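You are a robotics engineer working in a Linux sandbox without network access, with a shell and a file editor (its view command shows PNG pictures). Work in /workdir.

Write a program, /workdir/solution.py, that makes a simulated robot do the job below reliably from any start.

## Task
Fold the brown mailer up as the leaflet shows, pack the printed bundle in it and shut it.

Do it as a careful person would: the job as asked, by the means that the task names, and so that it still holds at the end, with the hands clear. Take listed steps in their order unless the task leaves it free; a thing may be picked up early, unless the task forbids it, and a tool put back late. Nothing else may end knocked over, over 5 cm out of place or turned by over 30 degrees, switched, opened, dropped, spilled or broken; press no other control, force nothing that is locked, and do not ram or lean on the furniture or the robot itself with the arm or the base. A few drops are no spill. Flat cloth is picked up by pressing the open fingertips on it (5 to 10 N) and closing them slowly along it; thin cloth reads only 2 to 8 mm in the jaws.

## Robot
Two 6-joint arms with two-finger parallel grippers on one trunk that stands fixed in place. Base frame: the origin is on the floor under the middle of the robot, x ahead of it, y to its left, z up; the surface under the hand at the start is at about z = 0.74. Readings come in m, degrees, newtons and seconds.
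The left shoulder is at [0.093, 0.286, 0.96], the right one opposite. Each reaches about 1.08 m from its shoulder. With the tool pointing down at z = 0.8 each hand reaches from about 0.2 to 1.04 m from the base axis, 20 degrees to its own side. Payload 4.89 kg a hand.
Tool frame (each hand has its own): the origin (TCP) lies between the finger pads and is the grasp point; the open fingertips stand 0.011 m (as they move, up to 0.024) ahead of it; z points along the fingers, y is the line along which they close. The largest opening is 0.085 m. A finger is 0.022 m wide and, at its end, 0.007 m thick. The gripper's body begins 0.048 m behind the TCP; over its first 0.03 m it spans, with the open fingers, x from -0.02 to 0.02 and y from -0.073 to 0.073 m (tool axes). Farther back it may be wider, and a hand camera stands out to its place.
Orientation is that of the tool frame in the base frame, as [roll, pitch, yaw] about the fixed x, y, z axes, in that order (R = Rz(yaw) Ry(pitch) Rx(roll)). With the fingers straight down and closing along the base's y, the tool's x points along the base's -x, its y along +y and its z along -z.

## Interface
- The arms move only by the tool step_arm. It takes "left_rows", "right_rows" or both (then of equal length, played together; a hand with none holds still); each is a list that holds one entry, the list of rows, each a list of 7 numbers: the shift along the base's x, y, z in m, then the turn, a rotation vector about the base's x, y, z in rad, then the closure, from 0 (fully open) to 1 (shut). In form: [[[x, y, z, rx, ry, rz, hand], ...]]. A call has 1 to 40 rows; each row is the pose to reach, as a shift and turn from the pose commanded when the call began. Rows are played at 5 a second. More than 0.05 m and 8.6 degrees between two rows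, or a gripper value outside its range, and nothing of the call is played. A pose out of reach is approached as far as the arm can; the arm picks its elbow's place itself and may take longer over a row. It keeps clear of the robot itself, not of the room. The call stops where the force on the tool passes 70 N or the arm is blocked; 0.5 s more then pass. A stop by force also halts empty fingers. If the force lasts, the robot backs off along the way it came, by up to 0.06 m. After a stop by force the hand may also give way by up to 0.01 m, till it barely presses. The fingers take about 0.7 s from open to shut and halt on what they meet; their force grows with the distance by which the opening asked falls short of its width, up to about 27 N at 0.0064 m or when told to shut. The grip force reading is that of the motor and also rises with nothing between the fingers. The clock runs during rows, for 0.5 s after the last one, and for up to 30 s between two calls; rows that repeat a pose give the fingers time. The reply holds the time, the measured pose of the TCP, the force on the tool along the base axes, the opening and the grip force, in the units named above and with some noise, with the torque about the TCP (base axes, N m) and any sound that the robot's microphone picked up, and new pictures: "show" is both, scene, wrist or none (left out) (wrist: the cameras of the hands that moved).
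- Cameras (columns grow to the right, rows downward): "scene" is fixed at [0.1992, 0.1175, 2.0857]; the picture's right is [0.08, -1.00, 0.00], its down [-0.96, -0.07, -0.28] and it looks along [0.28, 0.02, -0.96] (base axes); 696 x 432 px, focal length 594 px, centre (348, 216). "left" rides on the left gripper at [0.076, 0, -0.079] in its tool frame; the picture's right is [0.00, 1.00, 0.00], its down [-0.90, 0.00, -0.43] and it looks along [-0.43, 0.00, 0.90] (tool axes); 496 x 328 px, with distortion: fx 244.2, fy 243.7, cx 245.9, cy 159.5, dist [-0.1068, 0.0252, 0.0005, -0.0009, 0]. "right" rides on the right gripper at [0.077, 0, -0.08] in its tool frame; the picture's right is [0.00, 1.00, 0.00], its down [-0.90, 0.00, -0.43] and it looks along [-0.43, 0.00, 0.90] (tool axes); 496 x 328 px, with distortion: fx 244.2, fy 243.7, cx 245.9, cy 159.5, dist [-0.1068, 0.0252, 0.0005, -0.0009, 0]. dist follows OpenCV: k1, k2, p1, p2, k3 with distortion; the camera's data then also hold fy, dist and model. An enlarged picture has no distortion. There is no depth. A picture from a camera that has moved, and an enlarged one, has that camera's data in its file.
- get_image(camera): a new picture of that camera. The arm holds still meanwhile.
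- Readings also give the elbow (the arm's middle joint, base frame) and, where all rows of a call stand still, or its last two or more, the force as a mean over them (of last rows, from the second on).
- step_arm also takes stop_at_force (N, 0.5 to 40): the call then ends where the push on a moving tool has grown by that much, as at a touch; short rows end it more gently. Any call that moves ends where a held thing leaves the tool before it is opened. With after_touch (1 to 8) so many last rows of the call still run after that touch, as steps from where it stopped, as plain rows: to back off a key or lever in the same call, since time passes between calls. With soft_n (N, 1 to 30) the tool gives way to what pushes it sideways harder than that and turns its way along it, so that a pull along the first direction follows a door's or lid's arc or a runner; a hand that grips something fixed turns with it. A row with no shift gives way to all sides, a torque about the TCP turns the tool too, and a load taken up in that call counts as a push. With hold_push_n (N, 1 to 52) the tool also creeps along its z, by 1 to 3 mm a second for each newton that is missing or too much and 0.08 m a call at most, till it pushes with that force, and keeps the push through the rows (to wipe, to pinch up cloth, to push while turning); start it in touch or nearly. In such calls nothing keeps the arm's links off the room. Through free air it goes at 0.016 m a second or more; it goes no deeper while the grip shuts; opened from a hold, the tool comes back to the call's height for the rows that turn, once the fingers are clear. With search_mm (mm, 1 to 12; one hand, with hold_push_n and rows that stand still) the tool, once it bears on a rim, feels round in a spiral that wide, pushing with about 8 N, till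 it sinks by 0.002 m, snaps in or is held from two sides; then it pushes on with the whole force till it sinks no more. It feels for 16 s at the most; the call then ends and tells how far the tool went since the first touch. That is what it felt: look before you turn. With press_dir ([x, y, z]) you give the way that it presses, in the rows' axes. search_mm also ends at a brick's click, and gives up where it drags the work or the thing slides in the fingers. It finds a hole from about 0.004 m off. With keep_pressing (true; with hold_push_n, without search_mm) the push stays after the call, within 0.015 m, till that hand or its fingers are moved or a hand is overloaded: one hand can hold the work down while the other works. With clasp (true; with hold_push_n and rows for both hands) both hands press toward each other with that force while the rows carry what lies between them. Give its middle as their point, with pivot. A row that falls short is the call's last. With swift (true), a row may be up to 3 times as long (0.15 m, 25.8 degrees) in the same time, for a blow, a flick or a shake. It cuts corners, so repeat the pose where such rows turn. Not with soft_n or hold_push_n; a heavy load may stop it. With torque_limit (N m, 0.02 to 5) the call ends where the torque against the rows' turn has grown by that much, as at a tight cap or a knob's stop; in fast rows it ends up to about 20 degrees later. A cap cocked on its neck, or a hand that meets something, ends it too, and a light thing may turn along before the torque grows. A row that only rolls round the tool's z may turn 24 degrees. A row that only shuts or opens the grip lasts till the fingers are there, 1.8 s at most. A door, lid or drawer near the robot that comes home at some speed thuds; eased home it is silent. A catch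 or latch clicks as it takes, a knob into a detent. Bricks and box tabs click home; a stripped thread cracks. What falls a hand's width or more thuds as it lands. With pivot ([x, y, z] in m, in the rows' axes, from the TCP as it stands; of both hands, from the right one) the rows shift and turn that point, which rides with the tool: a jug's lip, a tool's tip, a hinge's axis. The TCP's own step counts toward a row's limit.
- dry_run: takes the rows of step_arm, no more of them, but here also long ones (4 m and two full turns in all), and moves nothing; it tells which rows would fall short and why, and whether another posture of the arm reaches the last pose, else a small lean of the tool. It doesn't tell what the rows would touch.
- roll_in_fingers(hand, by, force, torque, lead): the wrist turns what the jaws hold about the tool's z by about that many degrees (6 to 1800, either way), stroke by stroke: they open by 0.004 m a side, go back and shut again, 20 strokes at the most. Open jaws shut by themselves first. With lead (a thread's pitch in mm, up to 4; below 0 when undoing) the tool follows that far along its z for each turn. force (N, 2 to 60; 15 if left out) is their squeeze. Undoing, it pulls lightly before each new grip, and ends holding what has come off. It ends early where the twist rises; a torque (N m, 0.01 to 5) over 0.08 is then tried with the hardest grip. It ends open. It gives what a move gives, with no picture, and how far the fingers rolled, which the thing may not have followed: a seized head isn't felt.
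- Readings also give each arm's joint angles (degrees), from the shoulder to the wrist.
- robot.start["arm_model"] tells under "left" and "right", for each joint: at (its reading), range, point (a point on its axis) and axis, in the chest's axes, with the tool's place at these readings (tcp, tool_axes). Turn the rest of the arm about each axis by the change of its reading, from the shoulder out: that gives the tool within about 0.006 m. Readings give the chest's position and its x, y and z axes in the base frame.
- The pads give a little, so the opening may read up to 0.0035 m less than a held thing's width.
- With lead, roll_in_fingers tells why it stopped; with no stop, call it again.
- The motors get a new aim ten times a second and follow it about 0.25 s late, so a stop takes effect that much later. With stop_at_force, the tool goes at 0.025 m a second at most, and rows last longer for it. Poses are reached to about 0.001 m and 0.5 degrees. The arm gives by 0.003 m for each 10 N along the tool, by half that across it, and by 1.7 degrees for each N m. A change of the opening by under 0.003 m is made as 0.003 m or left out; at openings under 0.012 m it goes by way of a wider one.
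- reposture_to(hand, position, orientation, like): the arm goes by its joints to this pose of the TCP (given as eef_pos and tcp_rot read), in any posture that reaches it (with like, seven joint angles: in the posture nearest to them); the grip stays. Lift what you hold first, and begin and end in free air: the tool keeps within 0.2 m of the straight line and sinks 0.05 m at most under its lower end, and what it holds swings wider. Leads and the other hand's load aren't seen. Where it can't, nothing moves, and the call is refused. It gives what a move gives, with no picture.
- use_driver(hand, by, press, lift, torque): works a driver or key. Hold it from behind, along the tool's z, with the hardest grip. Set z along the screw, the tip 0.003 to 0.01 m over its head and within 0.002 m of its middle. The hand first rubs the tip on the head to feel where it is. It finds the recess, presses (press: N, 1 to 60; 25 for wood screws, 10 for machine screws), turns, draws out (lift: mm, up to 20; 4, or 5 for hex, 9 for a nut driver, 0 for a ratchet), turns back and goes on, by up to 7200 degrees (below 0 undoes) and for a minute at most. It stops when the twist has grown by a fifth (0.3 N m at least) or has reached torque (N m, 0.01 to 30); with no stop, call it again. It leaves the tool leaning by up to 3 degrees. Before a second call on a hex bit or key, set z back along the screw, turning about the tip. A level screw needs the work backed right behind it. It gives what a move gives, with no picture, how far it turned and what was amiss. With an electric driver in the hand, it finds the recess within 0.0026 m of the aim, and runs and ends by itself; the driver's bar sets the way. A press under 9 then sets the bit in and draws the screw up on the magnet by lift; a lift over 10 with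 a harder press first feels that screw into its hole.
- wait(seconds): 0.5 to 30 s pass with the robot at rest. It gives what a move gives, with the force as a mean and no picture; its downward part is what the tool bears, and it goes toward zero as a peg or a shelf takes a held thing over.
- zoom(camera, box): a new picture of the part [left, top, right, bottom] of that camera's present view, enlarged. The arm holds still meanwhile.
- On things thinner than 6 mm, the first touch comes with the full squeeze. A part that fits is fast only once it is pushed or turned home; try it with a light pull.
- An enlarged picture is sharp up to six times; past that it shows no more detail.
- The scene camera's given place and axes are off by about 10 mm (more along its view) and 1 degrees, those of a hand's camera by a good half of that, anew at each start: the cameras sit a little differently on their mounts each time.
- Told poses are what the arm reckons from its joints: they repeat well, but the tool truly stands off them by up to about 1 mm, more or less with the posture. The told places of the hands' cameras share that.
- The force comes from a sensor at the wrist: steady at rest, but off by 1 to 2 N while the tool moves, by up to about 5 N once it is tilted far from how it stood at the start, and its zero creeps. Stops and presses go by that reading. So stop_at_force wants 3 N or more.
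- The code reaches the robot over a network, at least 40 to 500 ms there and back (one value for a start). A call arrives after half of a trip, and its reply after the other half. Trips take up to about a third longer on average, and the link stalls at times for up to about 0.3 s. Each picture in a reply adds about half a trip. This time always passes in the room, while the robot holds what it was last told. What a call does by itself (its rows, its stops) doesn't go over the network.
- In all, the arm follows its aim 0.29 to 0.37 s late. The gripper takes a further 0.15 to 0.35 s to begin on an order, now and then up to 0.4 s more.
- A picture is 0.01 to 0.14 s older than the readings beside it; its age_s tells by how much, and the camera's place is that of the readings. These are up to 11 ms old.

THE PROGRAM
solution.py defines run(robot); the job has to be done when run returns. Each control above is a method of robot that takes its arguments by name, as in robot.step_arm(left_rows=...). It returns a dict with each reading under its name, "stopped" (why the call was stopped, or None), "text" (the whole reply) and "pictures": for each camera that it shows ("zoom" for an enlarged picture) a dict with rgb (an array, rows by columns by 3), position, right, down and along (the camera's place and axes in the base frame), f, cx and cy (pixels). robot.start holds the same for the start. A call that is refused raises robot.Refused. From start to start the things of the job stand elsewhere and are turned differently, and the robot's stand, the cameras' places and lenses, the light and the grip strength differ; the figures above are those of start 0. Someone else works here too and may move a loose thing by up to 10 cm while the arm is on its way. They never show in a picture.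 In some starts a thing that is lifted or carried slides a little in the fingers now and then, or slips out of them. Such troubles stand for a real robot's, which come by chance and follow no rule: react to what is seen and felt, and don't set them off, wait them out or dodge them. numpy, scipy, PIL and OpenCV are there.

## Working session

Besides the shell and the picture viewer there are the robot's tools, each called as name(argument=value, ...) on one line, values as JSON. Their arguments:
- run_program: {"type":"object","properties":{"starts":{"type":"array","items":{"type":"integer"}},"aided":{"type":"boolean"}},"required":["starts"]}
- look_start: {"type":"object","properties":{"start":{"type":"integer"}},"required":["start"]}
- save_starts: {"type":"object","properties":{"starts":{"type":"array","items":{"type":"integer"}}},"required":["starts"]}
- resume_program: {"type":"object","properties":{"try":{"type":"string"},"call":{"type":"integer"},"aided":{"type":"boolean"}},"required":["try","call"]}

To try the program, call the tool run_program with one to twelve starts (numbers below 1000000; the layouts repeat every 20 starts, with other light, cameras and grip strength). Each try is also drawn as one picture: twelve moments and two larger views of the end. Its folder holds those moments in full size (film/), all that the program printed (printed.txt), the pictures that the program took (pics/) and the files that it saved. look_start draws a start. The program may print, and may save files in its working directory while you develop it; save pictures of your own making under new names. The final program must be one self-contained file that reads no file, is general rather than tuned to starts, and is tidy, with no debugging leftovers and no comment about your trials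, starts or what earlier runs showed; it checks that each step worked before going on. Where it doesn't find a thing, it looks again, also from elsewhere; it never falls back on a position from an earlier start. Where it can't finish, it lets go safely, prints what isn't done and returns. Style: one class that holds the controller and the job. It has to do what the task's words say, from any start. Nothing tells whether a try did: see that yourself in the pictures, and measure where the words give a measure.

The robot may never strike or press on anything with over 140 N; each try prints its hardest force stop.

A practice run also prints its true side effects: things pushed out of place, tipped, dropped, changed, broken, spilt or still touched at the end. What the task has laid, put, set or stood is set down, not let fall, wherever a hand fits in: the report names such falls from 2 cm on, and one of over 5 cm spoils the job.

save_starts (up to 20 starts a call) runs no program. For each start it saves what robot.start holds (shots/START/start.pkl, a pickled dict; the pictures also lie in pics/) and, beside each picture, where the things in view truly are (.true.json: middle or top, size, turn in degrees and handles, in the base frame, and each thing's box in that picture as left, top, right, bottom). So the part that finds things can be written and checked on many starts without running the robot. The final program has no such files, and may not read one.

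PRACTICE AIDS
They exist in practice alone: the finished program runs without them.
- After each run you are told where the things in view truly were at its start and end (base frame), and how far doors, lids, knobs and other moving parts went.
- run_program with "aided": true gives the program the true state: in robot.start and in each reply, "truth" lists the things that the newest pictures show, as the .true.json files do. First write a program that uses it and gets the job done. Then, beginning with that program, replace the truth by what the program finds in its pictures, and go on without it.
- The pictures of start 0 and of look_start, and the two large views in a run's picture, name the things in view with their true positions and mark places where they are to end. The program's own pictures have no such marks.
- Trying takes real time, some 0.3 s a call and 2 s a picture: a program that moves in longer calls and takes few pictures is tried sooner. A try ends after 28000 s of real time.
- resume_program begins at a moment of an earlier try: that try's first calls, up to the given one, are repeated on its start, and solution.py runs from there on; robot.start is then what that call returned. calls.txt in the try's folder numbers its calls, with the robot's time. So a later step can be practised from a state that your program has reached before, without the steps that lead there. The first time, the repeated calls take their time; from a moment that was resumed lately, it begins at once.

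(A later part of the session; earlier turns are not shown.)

```bash
cd /workdir && cat src/4job.py
```

```text
    # ------------------------------------------------------------------ room to work

    def crowding(self, poses, points, front):
        """For each pose, by how far points of the mailer's frame reach into the leaflet, the board or over the edge."""
        cos, sin = cos_sin(poses[:, 2:])
        x = poses[:, :1] + cos * points[:, 0] - sin * points[:, 1]
        y = poses[:, 1:2] + sin * points[:, 0] + cos * points[:, 1]
        cos, sin = cos_sin(self.board[2])
        dx, dy = x - self.board[0], y - self.board[1]
        overlaps = [np.minimum(BOARD[0] / 2 - np.abs(cos * dx + sin * dy),
                               BOARD[1] / 2 - np.abs(cos * dy - sin * dx)).max(1) + 12]
        if self.limits[1]:
            overlaps.append((x - self.limits[1][0] - self.limits[1][1] * y).max(1) + 14)
        if self.limits[-1]:
            overlaps.append(2 * (self.limits[-1][0] + self.limits[-1][1] * poses[:, 1] + front - poses[:, 0]))
        return np.maximum(overlaps, 0).sum(0)

    def footprint(self):
        (origin, axes), (turns, shifts) = self.frame(), self.panel_frames()
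        points = np.einsum('nij,nj->ni', turns[self.owner], self.marks[:, 0]) + shifts[self.owner]
        return axes.inv().apply(points - origin)[::3, :2]

    def make_room(self, front, back, side):
        """Slides the mailer, if need be, to where it lies square and in reach, with so much room round its middle."""
        room = vec(*((x, back) for x in range(-100, 101, 50)), *((k * side, y) for k in (-1, 1) for y in range(-80, 81, 20)))
        grid = np.stack(np.meshgrid(np.arange(300, 560, 4.0), np.arange(-100, 440, 8.0), [SQUARE]), -1).reshape(-1, 3)
        for _ in range(5):
            body, now = self.footprint(), self.pose()
            poses = np.vstack([grid, now])
            cost = (self.crowding(poses, np.vstack([body, room]), front) + 0.1 * np.abs(poses[:, 0] - 470)
                    + 0.03 * np.abs(poses[:, 1] - 200))
            goal = grid[cost[:-1].argmin()]
            if cost[-1] < cost.min() + 3 and abs(now[2] - SQUARE) < 4:
                return
            shares = np.linspace(0, 1, 7)[1:, None]
            ways = [now + (goal - now) * shares + np.sin(np.pi * shares) * (dx, dy, 0)
                    for dx in (0, -20, -40, -60) for dy in (0, 25, -25, 50, -50)]
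            self.drag(min(ways, key=lambda way: self.crowding(way, body, 20).sum()))
        raise RuntimeError('the mailer could not be slid to a place with room round it')

    def drag(self, way):
        """Slides the mailer through poses with a light press of both hands."""
        self.side = 1
        lying = abs(self.known['left outer wall']) < 10 and abs(self.known['right outer wall']) < 10
        spread, top = (150, CARD) if lying else (60, CARD + BUNDLE[2] * self.packed())

        def both(height, poses=(None,)):
            return [[self.touch((end * spread, 0, top + height), tool(0, end * 20), pose=pose) for pose in poses]
                    for end in (1, -1)]

        start = self.pose()
        self.move(*both(85), rest=1)
        if self.look() < 10:
            self.move(*both(6), step=20)
            self.move(*both(-3), step=4, rest=1)
            self.move(*both(-3, list(way + self.pose() - start)), step=8)
            self.shift_pose(way[-1] - start)
            self.move(*both(85))
        self.move(self.home(), self.home(-1), rest=1)
        self.look(anywhere=True)

    # ------------------------------------------------------------------ folding

    def fold(self, name, push, top, wanted, limit, dwell=10):
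        """Over-folds a panel with `push`, further each time, until it springs back to about the wanted angle."""
        for _ in range(4):
            if self.known[name] > wanted - 4:
                return
            push(top, dwell)
            self.move(self.home(), rest=1)
            self.look({name: (0, 124)})
            if self.known[name] > 45:
                top += 1.7 * (wanted - self.known[name])
                top, dwell = min(top, limit), 30 if top > limit else dwell
        if self.known[name] < wanted - 12:
            raise RuntimeError(f'the {name} stays at {self.known[name]:.0f} degrees')

    def lifter(self, heading, crease, flipped=False):
        """Goals for the open fingers' leading corners, by distance beyond a crease and height."""
        def goal(distance, height, lean=0, skew=0, roll=0):
            rotation = (turn('z', heading + np.degrees(skew / 67)) * turn('y', -np.degrees(roll / 67))
                        * tool(180 * flipped, 0, -lean))
            return self.tip(turn('z', heading).apply([0, -crease - distance, height]), rotation, 60,
                            (11 if flipped else -11, 0, 0))
        return goal

    def pry(self, goal, edge, push):
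        """Gets under a flat panel's edge: one finger lifts it by friction, then the other takes it over lower down.

        Returns a maker of goals that follow the edge up.
        """
        self.move(goal(edge + 9, 70, 0, 6))
        self.move(goal(edge + 9, 5, 0, 6), step=15)
        self.move(goal(edge + 9, -1.5, 0, 6), step=3)
        table, give = self.tip_now(self.worker)[2] + 0.1, push / 3
        self.move([goal(edge + 9, table + 0.6, 0, 6), goal(edge + 6, table, 0, 6), goal(edge + 3 - give, table, 0, 6)], step=3)
        start, inward = goal(edge + 9, table, 0, 6)[0], goal(edge + 8, table, 0, 6)[0]
        edge += 6 - (self.measured(self.worker)[0] - start) @ (inward - start)
        near = edge - give
        self.move(goal(near + 3, table, 0, 6))
        self.move(goal(near + 3, table + 3, 0, 6, 6), rest=1)
        self.move([goal(near + 0.8, table + 3, 0, 0, 6), goal(near + 3, table + 3, 0, -6, 6),
                   goal(near + 3, table + 1, 0, -6, 0), goal(near, table + 1.5)])
        return near - 0.7, table

    @staticmethod
    def under_edge(goal, radius, table, stations):
        """Goals at which an edge at each (angle, height on the fingers, lean) rides on the fingers."""
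        return [goal(radius * cos_sin(angle)[0] - high * cos_sin(lean)[1],
                     table + radius * cos_sin(angle)[1] - high * cos_sin(lean)[0], lean) for angle, high, lean in stations]

    def front_wall(self):
        self.side = 1
        self.hold((0, 6, CARD), tool(-90, 0, 35), 40)
        self.fold('front wall', self.push_front_wall, 156, 87, 162)
        self.release()

    def push_front_wall(self, top, dwell):
        goal, rest = self.lifter(0, WALL_Y), self.known['front wall']

        def face(angle):
            cos, sin = cos_sin(angle)
            return goal(41 * cos + 1.5 * sin, 1.5 + 41 * sin - 1.5 * cos, 10)

        self.move(goal(70, 110))
        radius, table = WALL - 4, 0
        if rest < 10:
            radius, table = self.pry(goal, WALL, 13)
        else:
            self.move(goal(WALL * cos_sin(rest)[0] + 15, max(2, WALL * cos_sin(rest)[1] - 14), 10), step=15)
        stations = [(14, 6, 8), (22, 6, 15), (32, 8, 15), (45, 10, 15), (60, 12, 15)]
        self.move(self.under_edge(goal, radius, table, [station for station in stations if station[0] > rest])
                  + [face(angle) for angle in np.linspace(max(75, rest - 5), top, 8)], step=7)
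        self.wait(dwell)
        self.move([face(angle) for angle in np.linspace(top, 60, 6)] + [goal(40, 110)], step=15)

    def back_wall(self):
        """The lid's crease would give before the back wall's, so that one is broken first, with the floor as a lever."""
        def pinch(tilt, opening=0.0, radius=16, press=0):
            angle = self.known['front wall'] + 0.75 * tilt
            (cos, sin), (wall_cos, wall_sin) = cos_sin(tilt), cos_sin(angle)
            return self.tip((70, WALL_Y - 2 * WALL_Y * cos - radius * wall_cos, 1.5 + 2 * WALL_Y * sin + radius * wall_sin - press),
                            turn('x', 90 - angle) * tool(90, 15), opening)

        self.side = 1
        self.hold((-35, 70, CARD), tool(-90, -20, 35), 28)
        self.move(pinch(0, 30, 90))
        self.move(pinch(0, 30), step=20)
        self.move(pinch(0), rest=2)
        self.move([pinch(tilt) for tilt in (*np.linspace(0, 56, 7)[1:], 44, 32)], step=10)
        self.move(holder=[self.touch((-35, 70, 13), tool(-90, -20, 35)), self.tip((-70, 60, 140), tool(-90, -20, 15)),
                          self.tip((-70, 10, 140), tool(-90, -15))])
        self.move([pinch(tilt) for tilt in (21, 10, 0)] + [pinch(0, press=2)], step=10)
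        self.press((-70, 10, CARD), tool(-90, -15), 15)
        self.move([pinch(0, 30)] * 3 + [pinch(0, 30, 90), self.home()], rest=1)
        self.known['back wall'] = 22
        self.look({'back wall': (0, 60)})
        self.side = -1
        self.press((-150, -10, CARD), tool(90, -55), 34, [self.tip((-170, -10, 90), tool(90, -45))])
        self.move([self.tip((70, 10, 125), tool(90, 15)), self.home()], rest=1)
        self.look({'back wall': (0, 60)})
        self.fold('back wall', self.push_back_wall, 152, 87, 156, 15)
        self.release()

    def behind_lid(self, angle, radius=WALL + LID + FLAP):
        """The worker's goal at the outside of the back wall, lid and tuck flap, which stand at an angle."""
        cos, sin = cos_sin(angle)
        drop = np.interp(angle, (14, 30, 80, 105), (12, 22, 22, 0))
        return self.touch((-65, WALL_Y + radius * cos + 1.5 * sin, 1.5 + radius * sin - 1.5 * cos - drop),
                          tool(0, 0, np.interp(angle, (90, 125), (0, 22))), (0, -sin, min(cos, 0)))

    def push_back_wall(self, top, dwell):
        rest = self.known['back wall']
        cos, sin = cos_sin(rest)
        if rest < 45:
            way = [self.tip((-65, WALL_Y + 199 * cos + 20, height), tool()) for height in (170, 199 * sin - 20)]
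        else:
            way = [self.tip((-65, 170, 240), tool()), self.behind_lid(rest - 12)]
        self.move([self.tip((190, 130, 240), tool())] + way)
        stations = [(angle, 199) for angle in (22, 30, 38, 46, 55, 68, 80)] + [(95, 190), (108, 175), (120, 150), (132, 100), (141, 60)]
        stations = [station for station in stations if station[0] > rest - 2]
        self.move([self.behind_lid(*station) for station in stations], step=14)
        self.move(self.behind_lid(top, 43), step=6)
        self.wait(dwell)
        self.move([self.behind_lid(*station) for station in ((141, 60), (132, 100), (120, 150), (108, 175), (95, 190), (80, 199), (62, 199))]
                  + [self.tip((-65, 170, 240), tool()), self.tip((190, 130, 240), tool())], step=20)

    def ears(self, side):
        self.side = side
        self.hold((-10, -4, CARD), tool(0, -22, -10), ranges={f'{self.worker} {end} ear': (-60, 124) for end in ('front', 'back')})
        for end, name in ((1, 'back ear'), (-1, 'front ear')):
            self.fold(f'{self.worker} {name}', lambda top, dwell: self.push_ear(end, name, top, dwell), 160, 90, 172)

    def push_ear(self, end, name, top, dwell):
        def face(angle, gap=0.0, shift=(0, 0, 0)):
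            cos, sin = cos_sin(angle)
            along, normal = vec(cos, -end * sin, 0), vec(-sin, -end * cos, 0)
            rotation = tool() if end < 0 else tool(90, np.interp(angle, (60, 160), (28, 5)), -np.interp(angle, (60, 160), (20, 30)))
            shaft = rotation.apply([0, 0, -1])
            higher = shaft / shaft[2] * (24, 24, 0)
            thickness = np.abs(rotation.inv().apply(normal)) @ (11, 7, 0)
            return self.tip(vec(EAR_X, end * WALL_Y, 22) + 30 * along - normal * (1.5 + thickness + gap)
                            - higher * np.clip(higher @ normal / 4, 0, 1) + shift, rotation)

        start = self.known[f'{self.worker} {name}'] - 20
        self.move([face(start, 6, (0, 0, 88))] if end < 0 else
                  [self.tip((215, 30, 90), tool(90, 20, -10)), face(start, 6, (45, 0, 23))])
        self.move(face(start, 6), step=20)
        self.move([face(angle) for angle in np.linspace(start + 15, top, 11)], step=10)
        self.wait(dwell)
        self.move([face(angle) for angle in np.linspace(top, 70, 6)] + [face(70, 8)]
                  + [face(70, 8, (0, 0, 80) if end < 0 else (45, 0, 60))], step=15)

    def straighten_walls(self):
        """Folding the ears drags the long walls outward; an ear on a leaning wall would hold its side wall up."""
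        rotation = tool(0, 15)
        self.look({'front wall': (66, 104), 'back wall': (66, 104)})
        if self.known['front wall'] < 87:
            way = [self.tip((90, -90, 130), rotation), self.tip((90, -85, 42), rotation)]
            self.move(way)
            self.move(self.tip((90, -60, 42), rotation), step=6, rest=4)
            self.move(way[::-1] + [self.home()])
        if self.known['back wall'] < 87:
            way = [self.tip((200, 0, 230), rotation), self.tip((170, 125, 230), rotation), self.tip((80, 125, 180), rotation)]
            self.move(way)
            self.move(self.tip((80, 52, 180), rotation), step=10, rest=4)
            self.move(way[::-1] + [self.home()], rest=1)
        self.look({'front wall': (66, 104), 'back wall': (66, 104)})

    def side_wall(self):
        outer, top, inner = (f'{self.worker} {name}' for name in ('outer wall', 'wall top', 'inner wall'))
        for _ in range(3):
            if self.known[outer] > 15:
                break
            self.raise_side()
            self.move(self.front_view(), rest=1)
            self.look({outer: (0, 60), top: (-4, 40)})
        self.heard = []
        self.roll_side()
        for _ in range(4):
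            self.seat_tab()
            if 'click' in self.heard:
                break
        self.known.update({outer: 89.5, top: 94, inner: 85, 'front wall': 88.5, 'back wall': 88.5,
                           f'{self.worker} front ear': 89.5, f'{self.worker} back ear': 89.5})
        self.move(self.front_view(), rest=1)
        self.look({outer: (30, 100)})
        if self.known[outer] < 84 or 'click' not in self.heard:
            raise RuntimeError(f'the {self.worker} side wall did not lock')

    def raise_side(self):
        crease = SIDE_X + WALL + STRIP / 2
        goal = self.lifter(90, crease, flipped=True)

        def arc(angle, radius, lean):
            return goal(radius * cos_sin(angle)[0] + SIDE_X - crease, 1.5 + radius * cos_sin(angle)[1], lean)

        self.move(self.tip((240, -10, 130), tool(), 60))
        radius, table = self.pry(goal, 52.4, 8)
        self.move(self.under_edge(goal, radius, table, ((14, 6, 8), (22, 6, 15), (32, 8, 22), (45, 12, 32), (52, 20, 45))), step=6)
        self.move([arc(14, 76, 50), arc(25, 72, 50), arc(45, 70, 48), arc(70, 70, 45)], step=8)
        self.move([arc(50, 70, 48), arc(25, 72, 50), arc(15, 120, 45), arc(30, 160, 20)], step=15)

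    def roll_side(self):
        """Stands the side up and rolls its inner wall over the ears, between the fingers."""
        def arc(angle, radius, lean):
            cos, sin = cos_sin(angle)
            return self.touch((SIDE_X + radius * cos, -12, 1.5 + radius * sin), tool(0, lean), (-1, 0, 0))

        def roll(angle, radius, opening=None):
            (cos, sin), (half_cos, half_sin) = cos_sin(angle), cos_sin(angle / 2)
            x = SIDE_X - STRIP * half_sin - radius * sin + 1.5 * cos + 7 * (angle < 90)
            opening = opening or SIDE_X + 1.7 - x
            return self.tip((x + opening / 2, -12, RIM + STRIP * half_cos + radius * cos + 1.5 * sin), tool(), opening)

        rest = self.known[f'{self.worker} outer wall']
        self.move([arc(rest, 160, 15), arc(rest / 2, 125, 30), arc(rest - 6, 85, 35)])
        self.move([arc(40, 85, 33), arc(60, 85, 28), arc(80, 85, 20)], step=12)
        self.move([roll(20, 30, 20), roll(45, 33, 35), roll(70, 35, 50), roll(95, 35, 50), roll(115, 35, 42),
                   roll(130, 35), roll(145, 35)], step=8)
        self.move([self.tip((116, -12, 20), tool(0, -2), 32), self.tip((120, -12, 17), tool(0, -4), 24)], step=5)

    def seat_tab(self):
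        """Squeezes the side wall, so that its tab finds the slot as it springs back, and presses it home from above."""
        def astride(height, opening):
            return self.tip((EAR_X, -12, height), tool(), opening)

        self.move(astride(18, 22), step=10)
        self.move([astride(18, 17), astride(18, 0)], rest=3)
        self.move(astride(18, 26), rest=3)
        self.move([astride(72, 26), astride(72, 0)], rest=2)
        self.move(astride(46, 0), step=4, rest=1)
        self.move([astride(72, 0), astride(72, 26)], rest=1)

    # ------------------------------------------------------------------ packing

    def bundle_in_frame(self):
        """The bundle's x, y and turn in the mailer's frame, mirrored like the worker's goals."""
        origin, axes = self.frame()
        x, y, _ = axes.inv().apply(vec(*self.bundle[:2], 0) - origin)
        return x * self.side, y, ((self.bundle[2] - self.known['yaw'] + 90) % 180 - 90) * self.side

    def packed(self):
        x, y, _ = self.bundle_in_frame()
        return abs(x) < 20 and abs(y) < 35 and self.bundle[3] < RIM

    def look_at_bundle(self, heights):
        self.bundle = self.label_pose([self.picture(hand) for hand in HANDS], heights, self.bundle, 130)

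    def pack(self):
        self.side = 1
        self.side = 1 if self.bundle_in_frame()[0] > 0 else -1
        for _ in range(4):
            x, y, twist = self.bundle_in_frame()
            if self.packed() and abs(x) + 0.4 * abs(twist) < 2.5 and -12 < y < 15:
                return
            grip = self.pick_bundle()
            self.lay_bundle(grip)
            self.move(self.home(), rest=1)
            self.look()
            self.bundle = (*self.pose(), CARD + BUNDLE[2])
            self.look_at_bundle([CARD + BUNDLE[2]])
        raise RuntimeError('the bundle does not lie in the middle of the mailer')

    def carry(self, point, rotation):
        return (*self.tip(point, rotation, BUNDLE[1])[:2], 0.0)

    def pick_bundle(self):
        """Grips the bundle across its middle and brings it over the mailer."""
        for _ in range(4):
            x, y, twist = self.bundle_in_frame()
            rotation = tool((twist + 120) % 180 - 30)
            self.move(self.tip((x, y, 150), rotation, 70), rest=1)
            self.look_at_bundle([BUNDLE[2], BUNDLE[2] + BOARD[2]])
            if np.linalg.norm(vec(*self.bundle_in_frame()[:2]) - (x, y)) < 15:
                break
        x, y, twist = self.bundle_in_frame()
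        rotation, grip = tool((twist + 120) % 180 - 30), self.bundle[3] - BUNDLE[2] / 2
        self.move(self.tip((x, y, 60), rotation, 70))
        self.move(self.tip((x, y, grip), rotation, 70), step=12)
        self.move(self.tip((x, y, grip), rotation, 40))
        self.move(self.carry((x, y, grip), rotation), rest=2)
        self.move(self.carry((x, y, 48), rotation), step=10, carrying=True)
        self.move([self.carry((max(x, 330), y, 48), rotation), self.carry((330, -40, 48), tool(90)),
                   self.carry((265, -40, 48), tool(90)), self.carry((255, -40, 92), tool(90)),
                   self.carry((0, -30, 92), tool(90))], step=20, rest=1, carrying=True)

    def lay_bundle(self, grip):
        """Lowers the bundle, rolled a little so that the gripper clears the lid, until the floor takes it."""
        self.look()
        origin, axes = self.frame()
        held = self.tip_now(self.worker)
        self.bundle = (*(origin + axes.apply(held * (self.side, 1, 1)))[:2], self.known['yaw'], 112)
        self.look_at_bundle([112])
        x = held[0] - self.bundle_in_frame()[0]
        rotation = tool(90, 0, -10)
        self.move([self.carry((x, -2, 88), rotation), self.carry((x, -2, 36), rotation)], step=8, carrying=True)
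        self.move(self.carry((x, -2, 25.5), rotation), step=3, rest=1, carrying=True)
        self.move((*self.aim[self.worker][:2], BUNDLE[1] + 8), rest=3)
        self.move([self.tip((x, -10, 70), rotation, BUNDLE[1] + 8), self.tip((x, -32, 130), rotation, BUNDLE[1] + 8)], step=12)

    # ------------------------------------------------------------------ the lid

    def lid_wing(self, side):
        self.side = side
        self.hold((-40, -15, CARD + BUNDLE[2]), tool(0, -22, -25), 22)
        self.fold(f'{self.worker} lid wing', self.push_wing, 146, 84, 165, 3)

    def push_wing(self, top, dwell):
        def face(angle, gap=0.0):
            cos, sin = cos_sin(angle)
            normal = vec(-sin, -cos, 0)
            return self.touch(vec(WING_X, 52, RIM + 42) + 31 * vec(cos, -sin, 0) - normal * (1.5 + gap),
                              tool(0, 45, np.interp(angle, (0, 140), (12, -12))), normal)

        rest = self.known[f'{self.worker} lid wing']
        self.move([self.tip((230, 0, 150), tool(0, 30))] + [self.tip((200, 90, 130), tool(0, 45, 12))] * (rest < 45) + [face(rest, 14)])
        self.move([face(angle) for angle in np.linspace(rest, top, 11)], step=8)
        self.wait(dwell)
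        self.move([face(angle) for angle in np.linspace(top, 65, 6)] + [face(65, 30)], step=12)

    def tuck_flap(self):
        self.fold('tuck flap', self.push_flap, 150, 82, 165, 3)

    def push_flap(self, top, dwell):
        def on_flap(angle, radius, out=0.0):
            cos, sin = cos_sin(angle)
            return vec(50, 52 - radius * sin + out * cos, RIM + LID + radius * cos + out * sin)

        def pinch(angle, opening=0.0, radius=14):
            return self.tip(on_flap(angle, radius), tool(90, 0, -angle), opening)

        def edge(angle, above=1.5):
            return self.tip(on_flap(angle, FLAP) + (0, 0, above), tool(0, 15))

        def face(angle):
            return self.touch(on_flap(angle, 40, 1.5), tool(0, 15, -np.interp(angle, (90, 150), (0, 25))),
                              (0, -cos_sin(angle)[0], -cos_sin(angle)[1]))

        if self.known['tuck flap'] < 15:
            self.move([self.tip((150, 0, 240), tool(60), 30), pinch(0, 30, 70)])
            self.move(pinch(0, 30), step=15)
            self.move(pinch(0), rest=2)
            self.move([pinch(angle) for angle in (*range(6, 61, 6), 50, 40, 30)])
            self.move(pinch(30, 30), rest=2)
            self.move([pinch(30, 30, 75), self.tip((150, -20, 240), tool(0, 15)), self.home()], rest=1)
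            self.look({'tuck flap': (0, 60)})
        rest = self.known['tuck flap']
        self.move([self.tip((150, 0, 240), tool(0, 15)), edge(rest, 40), edge(rest, 7)])
        self.move([edge(angle) for angle in np.linspace(rest, max(90, rest), 7)]
                  + [face(angle) for angle in np.linspace(105, top, 5)], step=6)
        self.wait(dwell)
        self.move([face(angle) for angle in np.linspace(top, 60, 7)] + [self.tip((50, 0, 220), tool(0, 15))], step=12)

    def shut_lid(self):
        """One hand leads the lid down by its top corner; the other pushes the flap in behind the front wall."""
        def corner(slope, press=1.0):
            cos, sin = cos_sin(slope)
            return self.touch((-40, 52 - LID * cos, RIM + LID * sin + 1.5 - press), tool(0, -35))

        def flap(slope, angle, radius=33, gap=0.0):
            (cos, sin), (flap_cos, flap_sin) = cos_sin(slope), cos_sin(slope - angle)
            point = vec(12, 52 - LID * cos - radius * flap_cos, RIM + LID * sin + radius * flap_sin)
            return self.touch(point + vec(0, flap_sin, flap_cos) * (1.5 + gap), tool(0, 35, -12), (0, 1, -0.3))

        self.side = 1
        aside = self.tip((90, -110, 130), tool(0, 35, -12))
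        self.move(holder=[self.tip((-170, 0, 210), tool(0, -25)), corner(90, -45)], rest=1)
        self.look()
        self.move(aside, corner(90, -12))
        self.move(holder=[corner(*station) for station in ((90, 2), (84, 3), (78, 3), (70, 3), (62, 2), (54, 2), (46, 1), (38, 1))], step=5)
        self.move(flap(38, 70, 33, 15))
        self.move([flap(38, 90), flap(38, 101), flap(38, 116)], step=5)
        for slope, radius in ((32, 33), (27, 31), (21, 25)):
            self.move(flap(slope, 122, radius), corner(slope), step=5)
            if self.push(self.holder) > 20:
                raise RuntimeError('the lid is stuck')
        self.move([flap(21, 100, 25, 12), aside], step=10)
        for slope, press in ((14, 1), (7, 1), (0, 3), (0, 6)):
            self.move(holder=corner(slope, press), step=6, rest=1)
            if self.push(self.holder) > 25:
                break
        self.move(self.home(), [corner(0, -80), self.home(-1)], rest=1)
        self.known.update({'lid': 90, 'tuck flap': 90, 'left lid wing': 89, 'right lid wing': 89})
        self.look({'lid': (20, 94)})

    # ------------------------------------------------------------------ the job

    def steps(self):
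        return [
            ('survey', self.survey),
            ('room', lambda: self.make_room(125, 250, 240)),
            ('front', self.front_wall),
            ('back', self.back_wall),
            ('room', lambda: self.make_room(100, 150, 300)),
            ('right ears', lambda: (self.ears(1), self.release())),
            ('left ears', lambda: self.ears(-1)),
            ('straighten', self.straighten_walls),
            ('left side', lambda: (self.side_wall(), self.release())),
            ('right side', lambda: (setattr(self, 'side', 1), self.hold((-10, -4, CARD), tool(0, -22, -10)), self.side_wall(), self.release())),
            ('pack', self.pack),
            ('left wing', lambda: (self.lid_wing(-1), self.release())),
            ('right wing', lambda: self.lid_wing(1)),
            ('tuck', lambda: (self.tuck_flap(), self.release())),
            ('shut', self.shut_lid)]


def run(robot):
    MailerJob(robot).work()
```

```bash
cd /workdir && cat src/3eyes.py
```

```text
    # ------------------------------------------------------------------ pictures

    def picture(self, camera, raw=None):
        """A picture as brightness and brownness, with the hands as balls that may hide things."""
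        raw = raw or self.robot.get_image(camera=camera)['pictures'][camera]
        rgb = raw['rgb'].astype(np.float32)
        smooth = np.log(cv2.GaussianBlur(rgb, (0, 0), 0.8) + 8)
        bright = np.log(cv2.GaussianBlur(rgb.mean(2), (0, 0), 0.5) + 8)
        brown = smooth[..., 0] - smooth[..., 2]
        brown = (brown - np.median(brown[bright > np.percentile(bright, 35)])) / 0.35
        balls = []
        for hand in HANDS:
            (position, rotation), half = self.measured(hand), self.opening(hand) / 2
            ahead = finger_reach(2 * half)
            parts = [(0, 0, z, 50) for z in range(-120, -300, -50)] + [(0, 0, -70, 40)]
            parts += [(0, k * y, z, radius) for k in (-1, 1) for y, z, radius in (
                (half + 2, ahead - 7, 14), (half + 3, ahead - 22, 15), (half + 7, ahead - 40, 17),
                (half + 17, ahead - 54, 18), (half / 2 + 34, -45, 18), (half / 4 + 46, -62, 20))]
            parts += [(76, 0, -90, 30)] * (hand != camera)
            balls += [(*(position + rotation.apply(part[:3])), part[3]) for part in parts]
        return {**raw, 'camera': camera, 'layers': np.dstack([bright, brown]).astype(np.float32), 'balls': vec(*balls)}

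    def viewpoint(self, picture):
        """The camera's true place and its axes, as rows."""
        error = vec(*(self.known[picture['camera'], k] for k in range(6)))
        axes = vec(picture['right'], picture['down'], picture['along'])
        return (vec(*picture['position']) * 1000 + error[:3] @ axes,
                cv2.Rodrigues(np.radians(error[3:]))[0].T @ axes)

    def read_at(self, picture, points):
        """Brightness and brownness at a table of points in the base frame; NaN outside the picture."""
        place, axes = self.viewpoint(picture)
        local = (points - place) @ axes.T
        depth = np.maximum(local[..., 2], 1e-3)
        x, y = np.clip(local[..., 0] / depth, -1.6, 1.6), np.clip(local[..., 1] / depth, -1.6, 1.6)
        k1, k2, p1, p2, k3 = picture.get('dist', np.zeros(5))
        square = x * x + y * y
        gain = 1 + square * (k1 + square * (k2 + square * k3))
        u = picture['cx'] + picture['f'] * (x * gain + 2 * p1 * x * y + p2 * (square + 2 * x * x))
        v = picture['cy'] + picture.get('fy', picture['f']) * (y * gain + p1 * (square + 2 * y * y) + 2 * p2 * x * y)
        return cv2.remap(picture['layers'], (u - 0.5).astype(np.float32), (v - 0.5).astype(np.float32),
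                         cv2.INTER_LINEAR, borderMode=cv2.BORDER_CONSTANT, borderValue=(np.nan, np.nan))

    def behind_hands(self, picture, points):
        place = self.viewpoint(picture)[0]
        rays, middles = points - place, picture['balls'][:, :3] - place
        distance = np.linalg.norm(rays, axis=-1, keepdims=True)
        along = np.clip(rays / distance @ middles.T, 0, distance)
        apart = (middles ** 2).sum(1) - 2 * along * (rays / distance @ middles.T) + along ** 2
        return (apart < picture['balls'][:, 3] ** 2).any(-1)

    def plan_view(self, picture, xs, ys, height):
        """A picture redrawn on a level plane, rows along the base's x; NaN where it shows nothing."""
        points = np.stack(np.meshgrid(xs, ys, [self.known['z'] + height], indexing='ij'), -1)[:, :, 0]
        view = self.read_at(picture, points)
        view[self.behind_hands(picture, points)] = np.nan
        if self.limits.get(1):
            view[points[..., 0] > self.limits[1][0] + self.limits[1][1] * points[..., 1]] = np.nan
        return view

    def search(self, pictures, score, points, weights, middle, reach, yaws, cell):
        """The best poses (x, y, yaw, mean score) of weighted points, on a grid round a middle, best first."""
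        steps, margin = int(reach / cell), int(np.linalg.norm(points[:, :2], axis=1).max() / cell) + 2
        span = np.arange(-steps - margin, steps + margin + 1) * cell
        heights, maps = np.round(points[:, 2] / cell / 3) * cell * 3, {}
        for height in set(heights):
            views = [score(self.plan_view(picture, middle[0] + span, middle[1] + span,
                                          points[heights == height, 2].mean())) for picture in pictures]
            maps[height] = np.nansum(views, 0) / np.maximum(np.isfinite(views).sum(0), 1)
        found, size = [], 2 * steps + 1
        for yaw in yaws:
            cells = np.round(turn('z', yaw).apply(points)[:, :2] / cell).astype(int) + margin
            total = sum(weight * maps[height][i:i + size, j:j + size]
                        for (i, j), height, weight in zip(cells, heights, weights)) / np.abs(weights).sum()
            i, j = np.unravel_index(total.argmax(), total.shape)
            found.append((middle[0] + (i - steps) * cell, middle[1] + (j - steps) * cell, yaw, total[i, j]))
        return sorted(found, key=lambda pose: -pose[3])

    # ------------------------------------------------------------------ the mailer's model

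    def build_model(self):
        """Draws the blank's panels into a map and sets points along their edges."""
        self.panel_map = np.full((1100, 1100), 255, np.uint8)
        self.moves_with = np.eye(len(NAMES), dtype=bool)
        marks = []
        for index, (parent, _, _, outline) in enumerate(PANELS.values()):
            cv2.fillPoly(self.panel_map, [np.round(vec(*outline) * 2 + 550).astype(np.int32)], index)
            if parent:
                self.moves_with[index] |= self.moves_with[NAMES.index(parent)]
            for start, end in zip(vec(*outline), np.roll(outline, -1, 0)):
                length = np.linalg.norm(end - start)
                along, count = (end - start) / length, int(length / 6)
                marks += [(*(start + (end - start) * (k + 0.5) / count), 0, *along, 0, along[1], -along[0], 0, index)
                          for k in range(count)]
        marks = vec(*marks)
        self.marks, self.owner = marks[:, :9].reshape(-1, 3, 3), marks[:, 9].astype(int)
        self.is_cut = self.panel_at(self.marks[:, 0] + self.marks[:, 2] * 0.9) == 255

    def panel_at(self, flat):
        column, row = (np.clip(flat[..., k] * 2 + 550.5, 0, 1099).astype(int) for k in (0, 1))
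        return self.panel_map[row, column]

    def panel_frames(self):
        """Each panel's turn and shift from the flat blank into the base frame."""
        origin, axes = self.frame()
        turns, shifts = [axes.as_matrix()], [origin + (0, 0, CARD / 2)]
        for name in NAMES[1:]:
            parent, (x, y), (out_x, out_y), _ = PANELS[name]
            fold = cv2.Rodrigues(vec(out_y, -out_x, 0) * np.radians(self.known[name]))[0]
            parent = NAMES.index(parent)
            turns.append(turns[parent] @ fold)
            shifts.append(shifts[parent] + turns[parent] @ (vec(x, y, 0) - fold @ (x, y, 0)))
        return np.array(turns), np.array(shifts)

    def card_depth(self, place, points, frames, skip):
        """How far behind each point its line of sight meets a panel other than `skip`."""
        turns, shifts = frames
        distance = np.linalg.norm(points - place, axis=1)
        rays = np.einsum('pji,nj->npi', turns, (points - place) / distance[:, None])
        start = np.einsum('pji,pj->pi', turns, place - shifts)
        depth = -start[:, 2] / (rays[..., 2] + 1e-9)
        panels = np.arange(len(turns))
        met = (self.panel_at(start + depth[..., None] * rays) == panels) & (depth > 0) & (panels != skip[:, None])
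        return np.where(met, depth, np.inf).min(1) - distance

    def edges(self, picture, reach, only=None):
        """The mailer's edges that a picture should show, and how well it shows each at offsets across it.

        Returns each edge point's panel, its motion in pixels by each unknown, and its match (0 to 1)
        at each half pixel within `reach`.
        """
        frames, (place, axes) = self.panel_frames(), self.viewpoint(picture)
        chosen = slice(None) if only is None else only[self.owner]
        owner, turns = self.owner[chosen], frames[0][self.owner[chosen]]
        points, along, outward = np.einsum('nij,nkj->kni', turns, self.marks[chosen])
        points = points + frames[1][owner]
        distance = np.linalg.norm(points - place, axis=1)
        across = np.cross(along, points - place) / distance[:, None]
        slant = np.linalg.norm(across, axis=1)
        across *= (np.where((across * outward).sum(1) < 0, -1, 1) / np.maximum(slant, 1e-6))[:, None]
        pixel = np.hypot((points - place) @ axes[2] / picture['f'], 0.5)
        half = CARD / 2 * np.abs((across * turns[:, :, 2]).sum(1))
        dark = self.is_cut[chosen] & ((outward * (points - place)).sum(1) < 0) & (half > 0.55 * pixel)
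        beyond = self.card_depth(place, points + across * (half + 2.5)[:, None], frames, owner)
        within = self.card_depth(place, points - across * (half + 1)[:, None], frames, owner)
        seen = ((beyond > np.where(self.is_cut[chosen], 6, 25)) & (within > -2) & (slant > 0.35) & ~self.behind_hands(picture, points)
                & np.isfinite(self.read_at(picture, points[None])[0, :, 0]))
        if not seen.any():
            return owner[seen], np.zeros((0, len(UNKNOWNS))), np.zeros((0, 4 * reach + 1))
        owner, points, along, across, pixel, half, dark, on_table = (
            values[seen] for values in (owner, points, along, across, pixel, half, dark, np.isinf(beyond)))

        offsets = np.arange(-2 * reach - 10, 2 * reach + 11) / 2 * pixel[:, None] + np.where(dark, 0, half)[:, None]
        line = points[:, None] + offsets[..., None] * across[:, None]
        bright, brown = np.moveaxis(np.mean([self.read_at(picture, line + k * along[:, None]) for k in (-2, 0, 2)], 0), 2, 0)

        def at(layer, pixels):
            index = np.arange(10, 4 * reach + 11) + np.clip(np.round(2 * np.ones(len(layer)) * pixels), -10, 10)[:, None]
            return np.take_along_axis(layer, index.astype(int), 1)

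        flank = half / pixel + 1
        groove = np.tanh(np.maximum(np.minimum(at(bright, flank), at(bright, -flank)) - at(bright, 0), 0) / 0.4)
        step = np.tanh(np.abs(at(bright, 1) - at(bright, -1)) / 0.4)
        colour = np.tanh(np.maximum(at(brown, -2) - at(brown, 2), 0) / 0.7)
        match = np.where(dark[:, None], groove, step)
        match = np.nan_to_num(np.where(on_table[:, None], (match + colour) / 2, match))

        motion = np.zeros((len(points), len(UNKNOWNS)))
        motion[:, :3] = across
        motion[:, 3] = np.radians(np.cross(points - frames[1][0], across)[:, 2])
        for index, (_, (x, y), (out_x, out_y), _) in enumerate(list(PANELS.values())[1:], 1):
            lever = points - frames[0][index] @ (x, y, 0) - frames[1][index]
            motion[:, 3 + index] = (np.radians(np.cross(lever, across) @ (frames[0][index] @ (out_y, -out_x, 0)))
                                    * self.moves_with[owner, index])
        first = UNKNOWNS.index((picture['camera'], 0))
        motion[:, first:first + 6] = -np.hstack([across @ axes.T, np.radians(np.cross(points - place, across) @ axes.T)])
        return owner, motion / pixel[:, None], match

    def vote(self, pictures, reach, only=None):
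        """The shift and turn of the mailer, up to `reach` mm, that most of its edges agree on."""
        _, motion, match = map(np.concatenate, zip(*(self.edges(picture, 30, only) for picture in pictures)))
        match = cv2.blur(match, (3, 1)) if len(match) else match
        shifts = np.arange(-reach, reach + 1)
        grid = np.stack(np.meshgrid(shifts, shifts, np.arange(-reach, reach + 1) / 3), -1).reshape(-1, 3)
        total = np.zeros(len(grid))
        for gain, row in zip(motion[:, [0, 1, 3]], match):
            total += np.interp(grid @ gain, np.arange(-60, 61) / 2, row, 0, 0)
        return grid[(total - 1e-3 * np.abs(grid).sum(1)).argmax()]

    def shift_pose(self, change):
        self.known.update(zip(('x', 'y', 'yaw'), self.pose() + change))

    def scan(self, pictures, name, angles):
        """Sets a crease to the one of these angles at which its panels fit the pictures best."""
        only, totals = self.moves_with[:, NAMES.index(name)], []
        for angle in angles:
            self.known[name] = angle
            totals.append(sum((self.edges(picture, 1, only)[2].max(1) - 0.25).sum() for picture in pictures))
        self.known[name] = float(angles[np.argmax(totals)])

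    def refine(self, pictures, spread, windows=(3, 2, 2), shifts=None):
        """Fits the unknowns in `spread` (name -> how far it may be off) to the edges nearby."""
        spread = vec(*(spread.get(name, 0) for name in UNKNOWNS))
        moved = np.zeros(len(UNKNOWNS))
        for window in windows:
            motions, misses, weights = [], [], []
            for picture, shift in zip(pictures, shifts or [np.zeros(3)] * len(pictures)):
                reach = 30 if shifts else window + 1
                _, motion, match = self.edges(picture, reach)
                offsets = np.arange(-2 * reach, 2 * reach + 1) / 2
                match = match * (np.abs(offsets - (motion[:, [0, 1, 3]] @ shift)[:, None]) <= window)
                near = (np.abs(offsets - offsets[match.argmax(1), None]) <= 1.5) * match ** 4
                motions.append(motion * spread)
                misses.append(near @ offsets / (near.sum(1) + 1e-9))
                weights.append(match.max(1) ** 2)
            motion, miss, weight = map(np.concatenate, (motions, misses, weights))
            change, trust, shifts = np.zeros(len(UNKNOWNS)), weight, None
            for _ in range(6):
                change = np.linalg.solve((motion.T * trust) @ motion + np.eye(len(change)), motion.T @ (trust * miss) - moved)
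                trust = weight / (1 + ((miss - motion @ change) / 0.7) ** 2)
            moved += change
            for name, value in zip(UNKNOWNS, change * spread):
                self.known[name] += value

    def agreement(self, pictures, name='floor'):
        """The share of the edge points of a panel, and of those that hang on it, that the pictures bear out."""
        only = self.moves_with[:, NAMES.index(name)]
        match = np.concatenate([self.edges(picture, 1, only)[2].max(1) for picture in pictures])
        return (match > 0.3).sum() / (len(match) + 3)

    def fit(self, pictures, ranges):
        """Fits the pose, the creases in `ranges` (name -> lowest and highest angle) and, loosely, all folded ones."""
        steady = ~self.moves_with[:, [NAMES.index(name) for name in ranges]].any(1)
        self.shift_pose(self.vote(pictures, 12, steady))
        for name, (low, high) in ranges.items():
            self.scan(pictures, name, np.arange(low, high + 0.1, 1.0 if name == 'back wall' else 2.0))
        spread = {name: 3.0 if name in ranges or abs(self.known[name]) > 10 else 0.0 for name in NAMES[1:]}
        self.refine(pictures, {**spread, 'lid': 2.0 * (self.known['back wall'] > 10), 'x': 5, 'y': 5, 'yaw': 3})
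        return self.agreement(pictures)

    def candidates(self, pictures, middle, reach, yaws):
        """Poses at which the mailer, folded as it is, covers brown with bare table round it."""
        (origin, axes), (turns, shifts) = self.frame(), self.panel_frames()
        flat = np.stack(np.meshgrid(np.arange(-270, 271, 15.0), np.arange(-132, 290, 15.0), [0]), -1).reshape(-1, 3)
        panel = self.panel_at(flat)
        card = np.einsum('nij,nj->ni', turns[panel[panel < 255]], flat[panel < 255]) + shifts[panel[panel < 255]]
        card = axes.inv().apply(card - origin)
        apart = np.linalg.norm(flat[:, None, :2] - card[:, :2], axis=2).min(1)
        table = flat[(apart > 14) & (apart < 40)]
        weights = np.r_[np.full(len(card), 1 / len(card)), np.full(len(table), -1 / len(table))]
        return self.search(pictures, lambda view: np.clip(4 * view[..., 1] - 2, -1, 1), np.vstack([card, table]),
                           weights, middle, reach, yaws, 5)

    def look(self, ranges=None, anywhere=False):
        """Measures where the mailer is, and the creases in `ranges`; returns how far it has moved."""
        ranges, before, start = ranges or {}, dict(self.known), self.pose()
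        pictures = [self.picture(hand) for hand in HANDS]
        if anywhere or self.fit(pictures, ranges) < 0.6:
            self.known = before
            x, y, yaw, _ = self.candidates(pictures, start, 130, start[2] + np.arange(-30, 31, 2))[0]
            self.known.update(x=x, y=y, yaw=yaw)
            if self.fit(pictures, ranges) < 0.6:
                self.find_again(ranges)
        change = self.pose() - start
        return np.linalg.norm(change * (1, 1, 2))

    def find_again(self, ranges):
        raise RuntimeError('the mailer could not be found')

    # ------------------------------------------------------------------ the scene

    def survey(self):
        """Finds the blank, learns from it how the cameras sit, and finds what stands round it."""
        pictures = [self.picture(camera, self.robot.start['pictures'][camera]) for camera in CAMERAS]
        x, y, yaw, _ = self.candidates(pictures, (500, 0), 500, np.arange(-180, 180, 4))[0]
        self.known.update(x=x, y=y, yaw=yaw)
        pictures = []
        for (x, y, z), spin, lean in (((150, 130, 300), 0, 0), ((140, -30, 280), 0, 0), ((160, 50, 260), -55, 0),
                                      ((190, -20, 170), 0, 15), ((190, 50, 190), 75, 28)):
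            self.move(self.hover((x, y, z), tool(spin, lean)), self.hover((-x, y, z), tool(-spin, -lean)), rest=1)
            pictures += [self.picture(hand) for hand in HANDS]
        self.calibrate(pictures)
        self.limits = {way: self.border(pictures, way) for way in (-1, 1)}
        self.bundle = self.board = self.label_pose(pictures, [BOARD[2] + BUNDLE[2]], self.pose(), 650)

    def calibrate(self, pictures):
        x, y, yaw, _ = self.candidates(pictures, self.pose(), 150, self.known['yaw'] + np.arange(-24, 25, 2))[0]
        self.known.update(x=x, y=y, yaw=yaw)
        spread = {(hand, k): 6 if k < 3 else 1 for hand in HANDS for k in range(6)}
        self.refine(pictures, {**spread, 'x': 20, 'y': 20, 'yaw': 5}, (4, 4, 3, 2, 2),
                    [self.vote([picture], 18) for picture in pictures])

    def border(self, pictures, way):
        """The nearest long line across the table before (-1) or behind (1) the mailer: its x at y = 0 and its slope."""
        xs, ys = self.known['x'] + way * np.arange(-150, 600, 2.0), np.arange(-320, 321, 8.0)
        views = np.array([self.plan_view(picture, xs, self.known['y'] + ys, 0) for picture in pictures])
        steps = np.tanh((views[:, 4:, :, 0] - views[:, :-4, :, 0]) * way / 0.3)
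        steps[~(views[:, :-4, :, 1] < 0.4)] = np.nan
        steps = np.nansum(steps, 0) * way / np.maximum(np.isfinite(steps).sum(0), 1)
        steps -= median_filter(steps, (15, 1))
        rows, slopes = np.arange(85, 295), np.arange(-0.45, 0.451, 0.01) / (1 if way > 0 else 4)
        shear = np.round(way * slopes[:, None] * ys / 2).astype(int)
        score = np.abs(steps[rows[:, None, None] + shear, np.arange(len(ys))].mean(2))
        if score.max() < 0.14:
            return None
        first = np.argmax(score.max(1) > 0.14)
        row, slope = np.unravel_index(score[first:first + 20].argmax(), (20, len(slopes)))
        return xs[rows[first + row] + 2] - slopes[slope] * self.known['y'], slopes[slope]

    def label_pose(self, pictures, heights, middle=None, reach=30):
        """The bundle's (x, y, yaw, top's height, score), from the two orange fields on its top."""
        def orange(view):
            return np.tanh(view[..., 1] / 4) * 2 - 0.5

        def fields(gap, height):
            rim = [(side * x, y * 17, 0, y) for side in (-1, 1) for x in np.linspace(22, 88, 8) for y in (-1, 1)]
            rim = vec(*rim, *((side * 95, y, side, 0) for side in (-1, 1) for y in np.linspace(-10, 10, 6)))
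            inside, outside = list(rim[:, :2] - gap * rim[:, 2:]), list(rim[:, :2] + gap * rim[:, 2:])
            return (np.c_[inside + outside, np.full(len(inside + outside), height)],
                    np.r_[np.ones(len(inside)), -np.ones(len(outside))])

        middle = self.bundle if middle is None else middle
        fits = []
        for height in heights:
            rough = self.search(pictures, orange, *fields(7, height), middle, reach, np.arange(0, 180, 3), 4)[0]
            fine = self.search(pictures, orange, *fields(2, height), rough, 10, rough[2] + np.arange(-4, 4.1, 0.5), 0.7)[0]
            fits.append((*fine[:3], height, fine[3]))
        return max(fits, key=lambda fit: fit[4])
```

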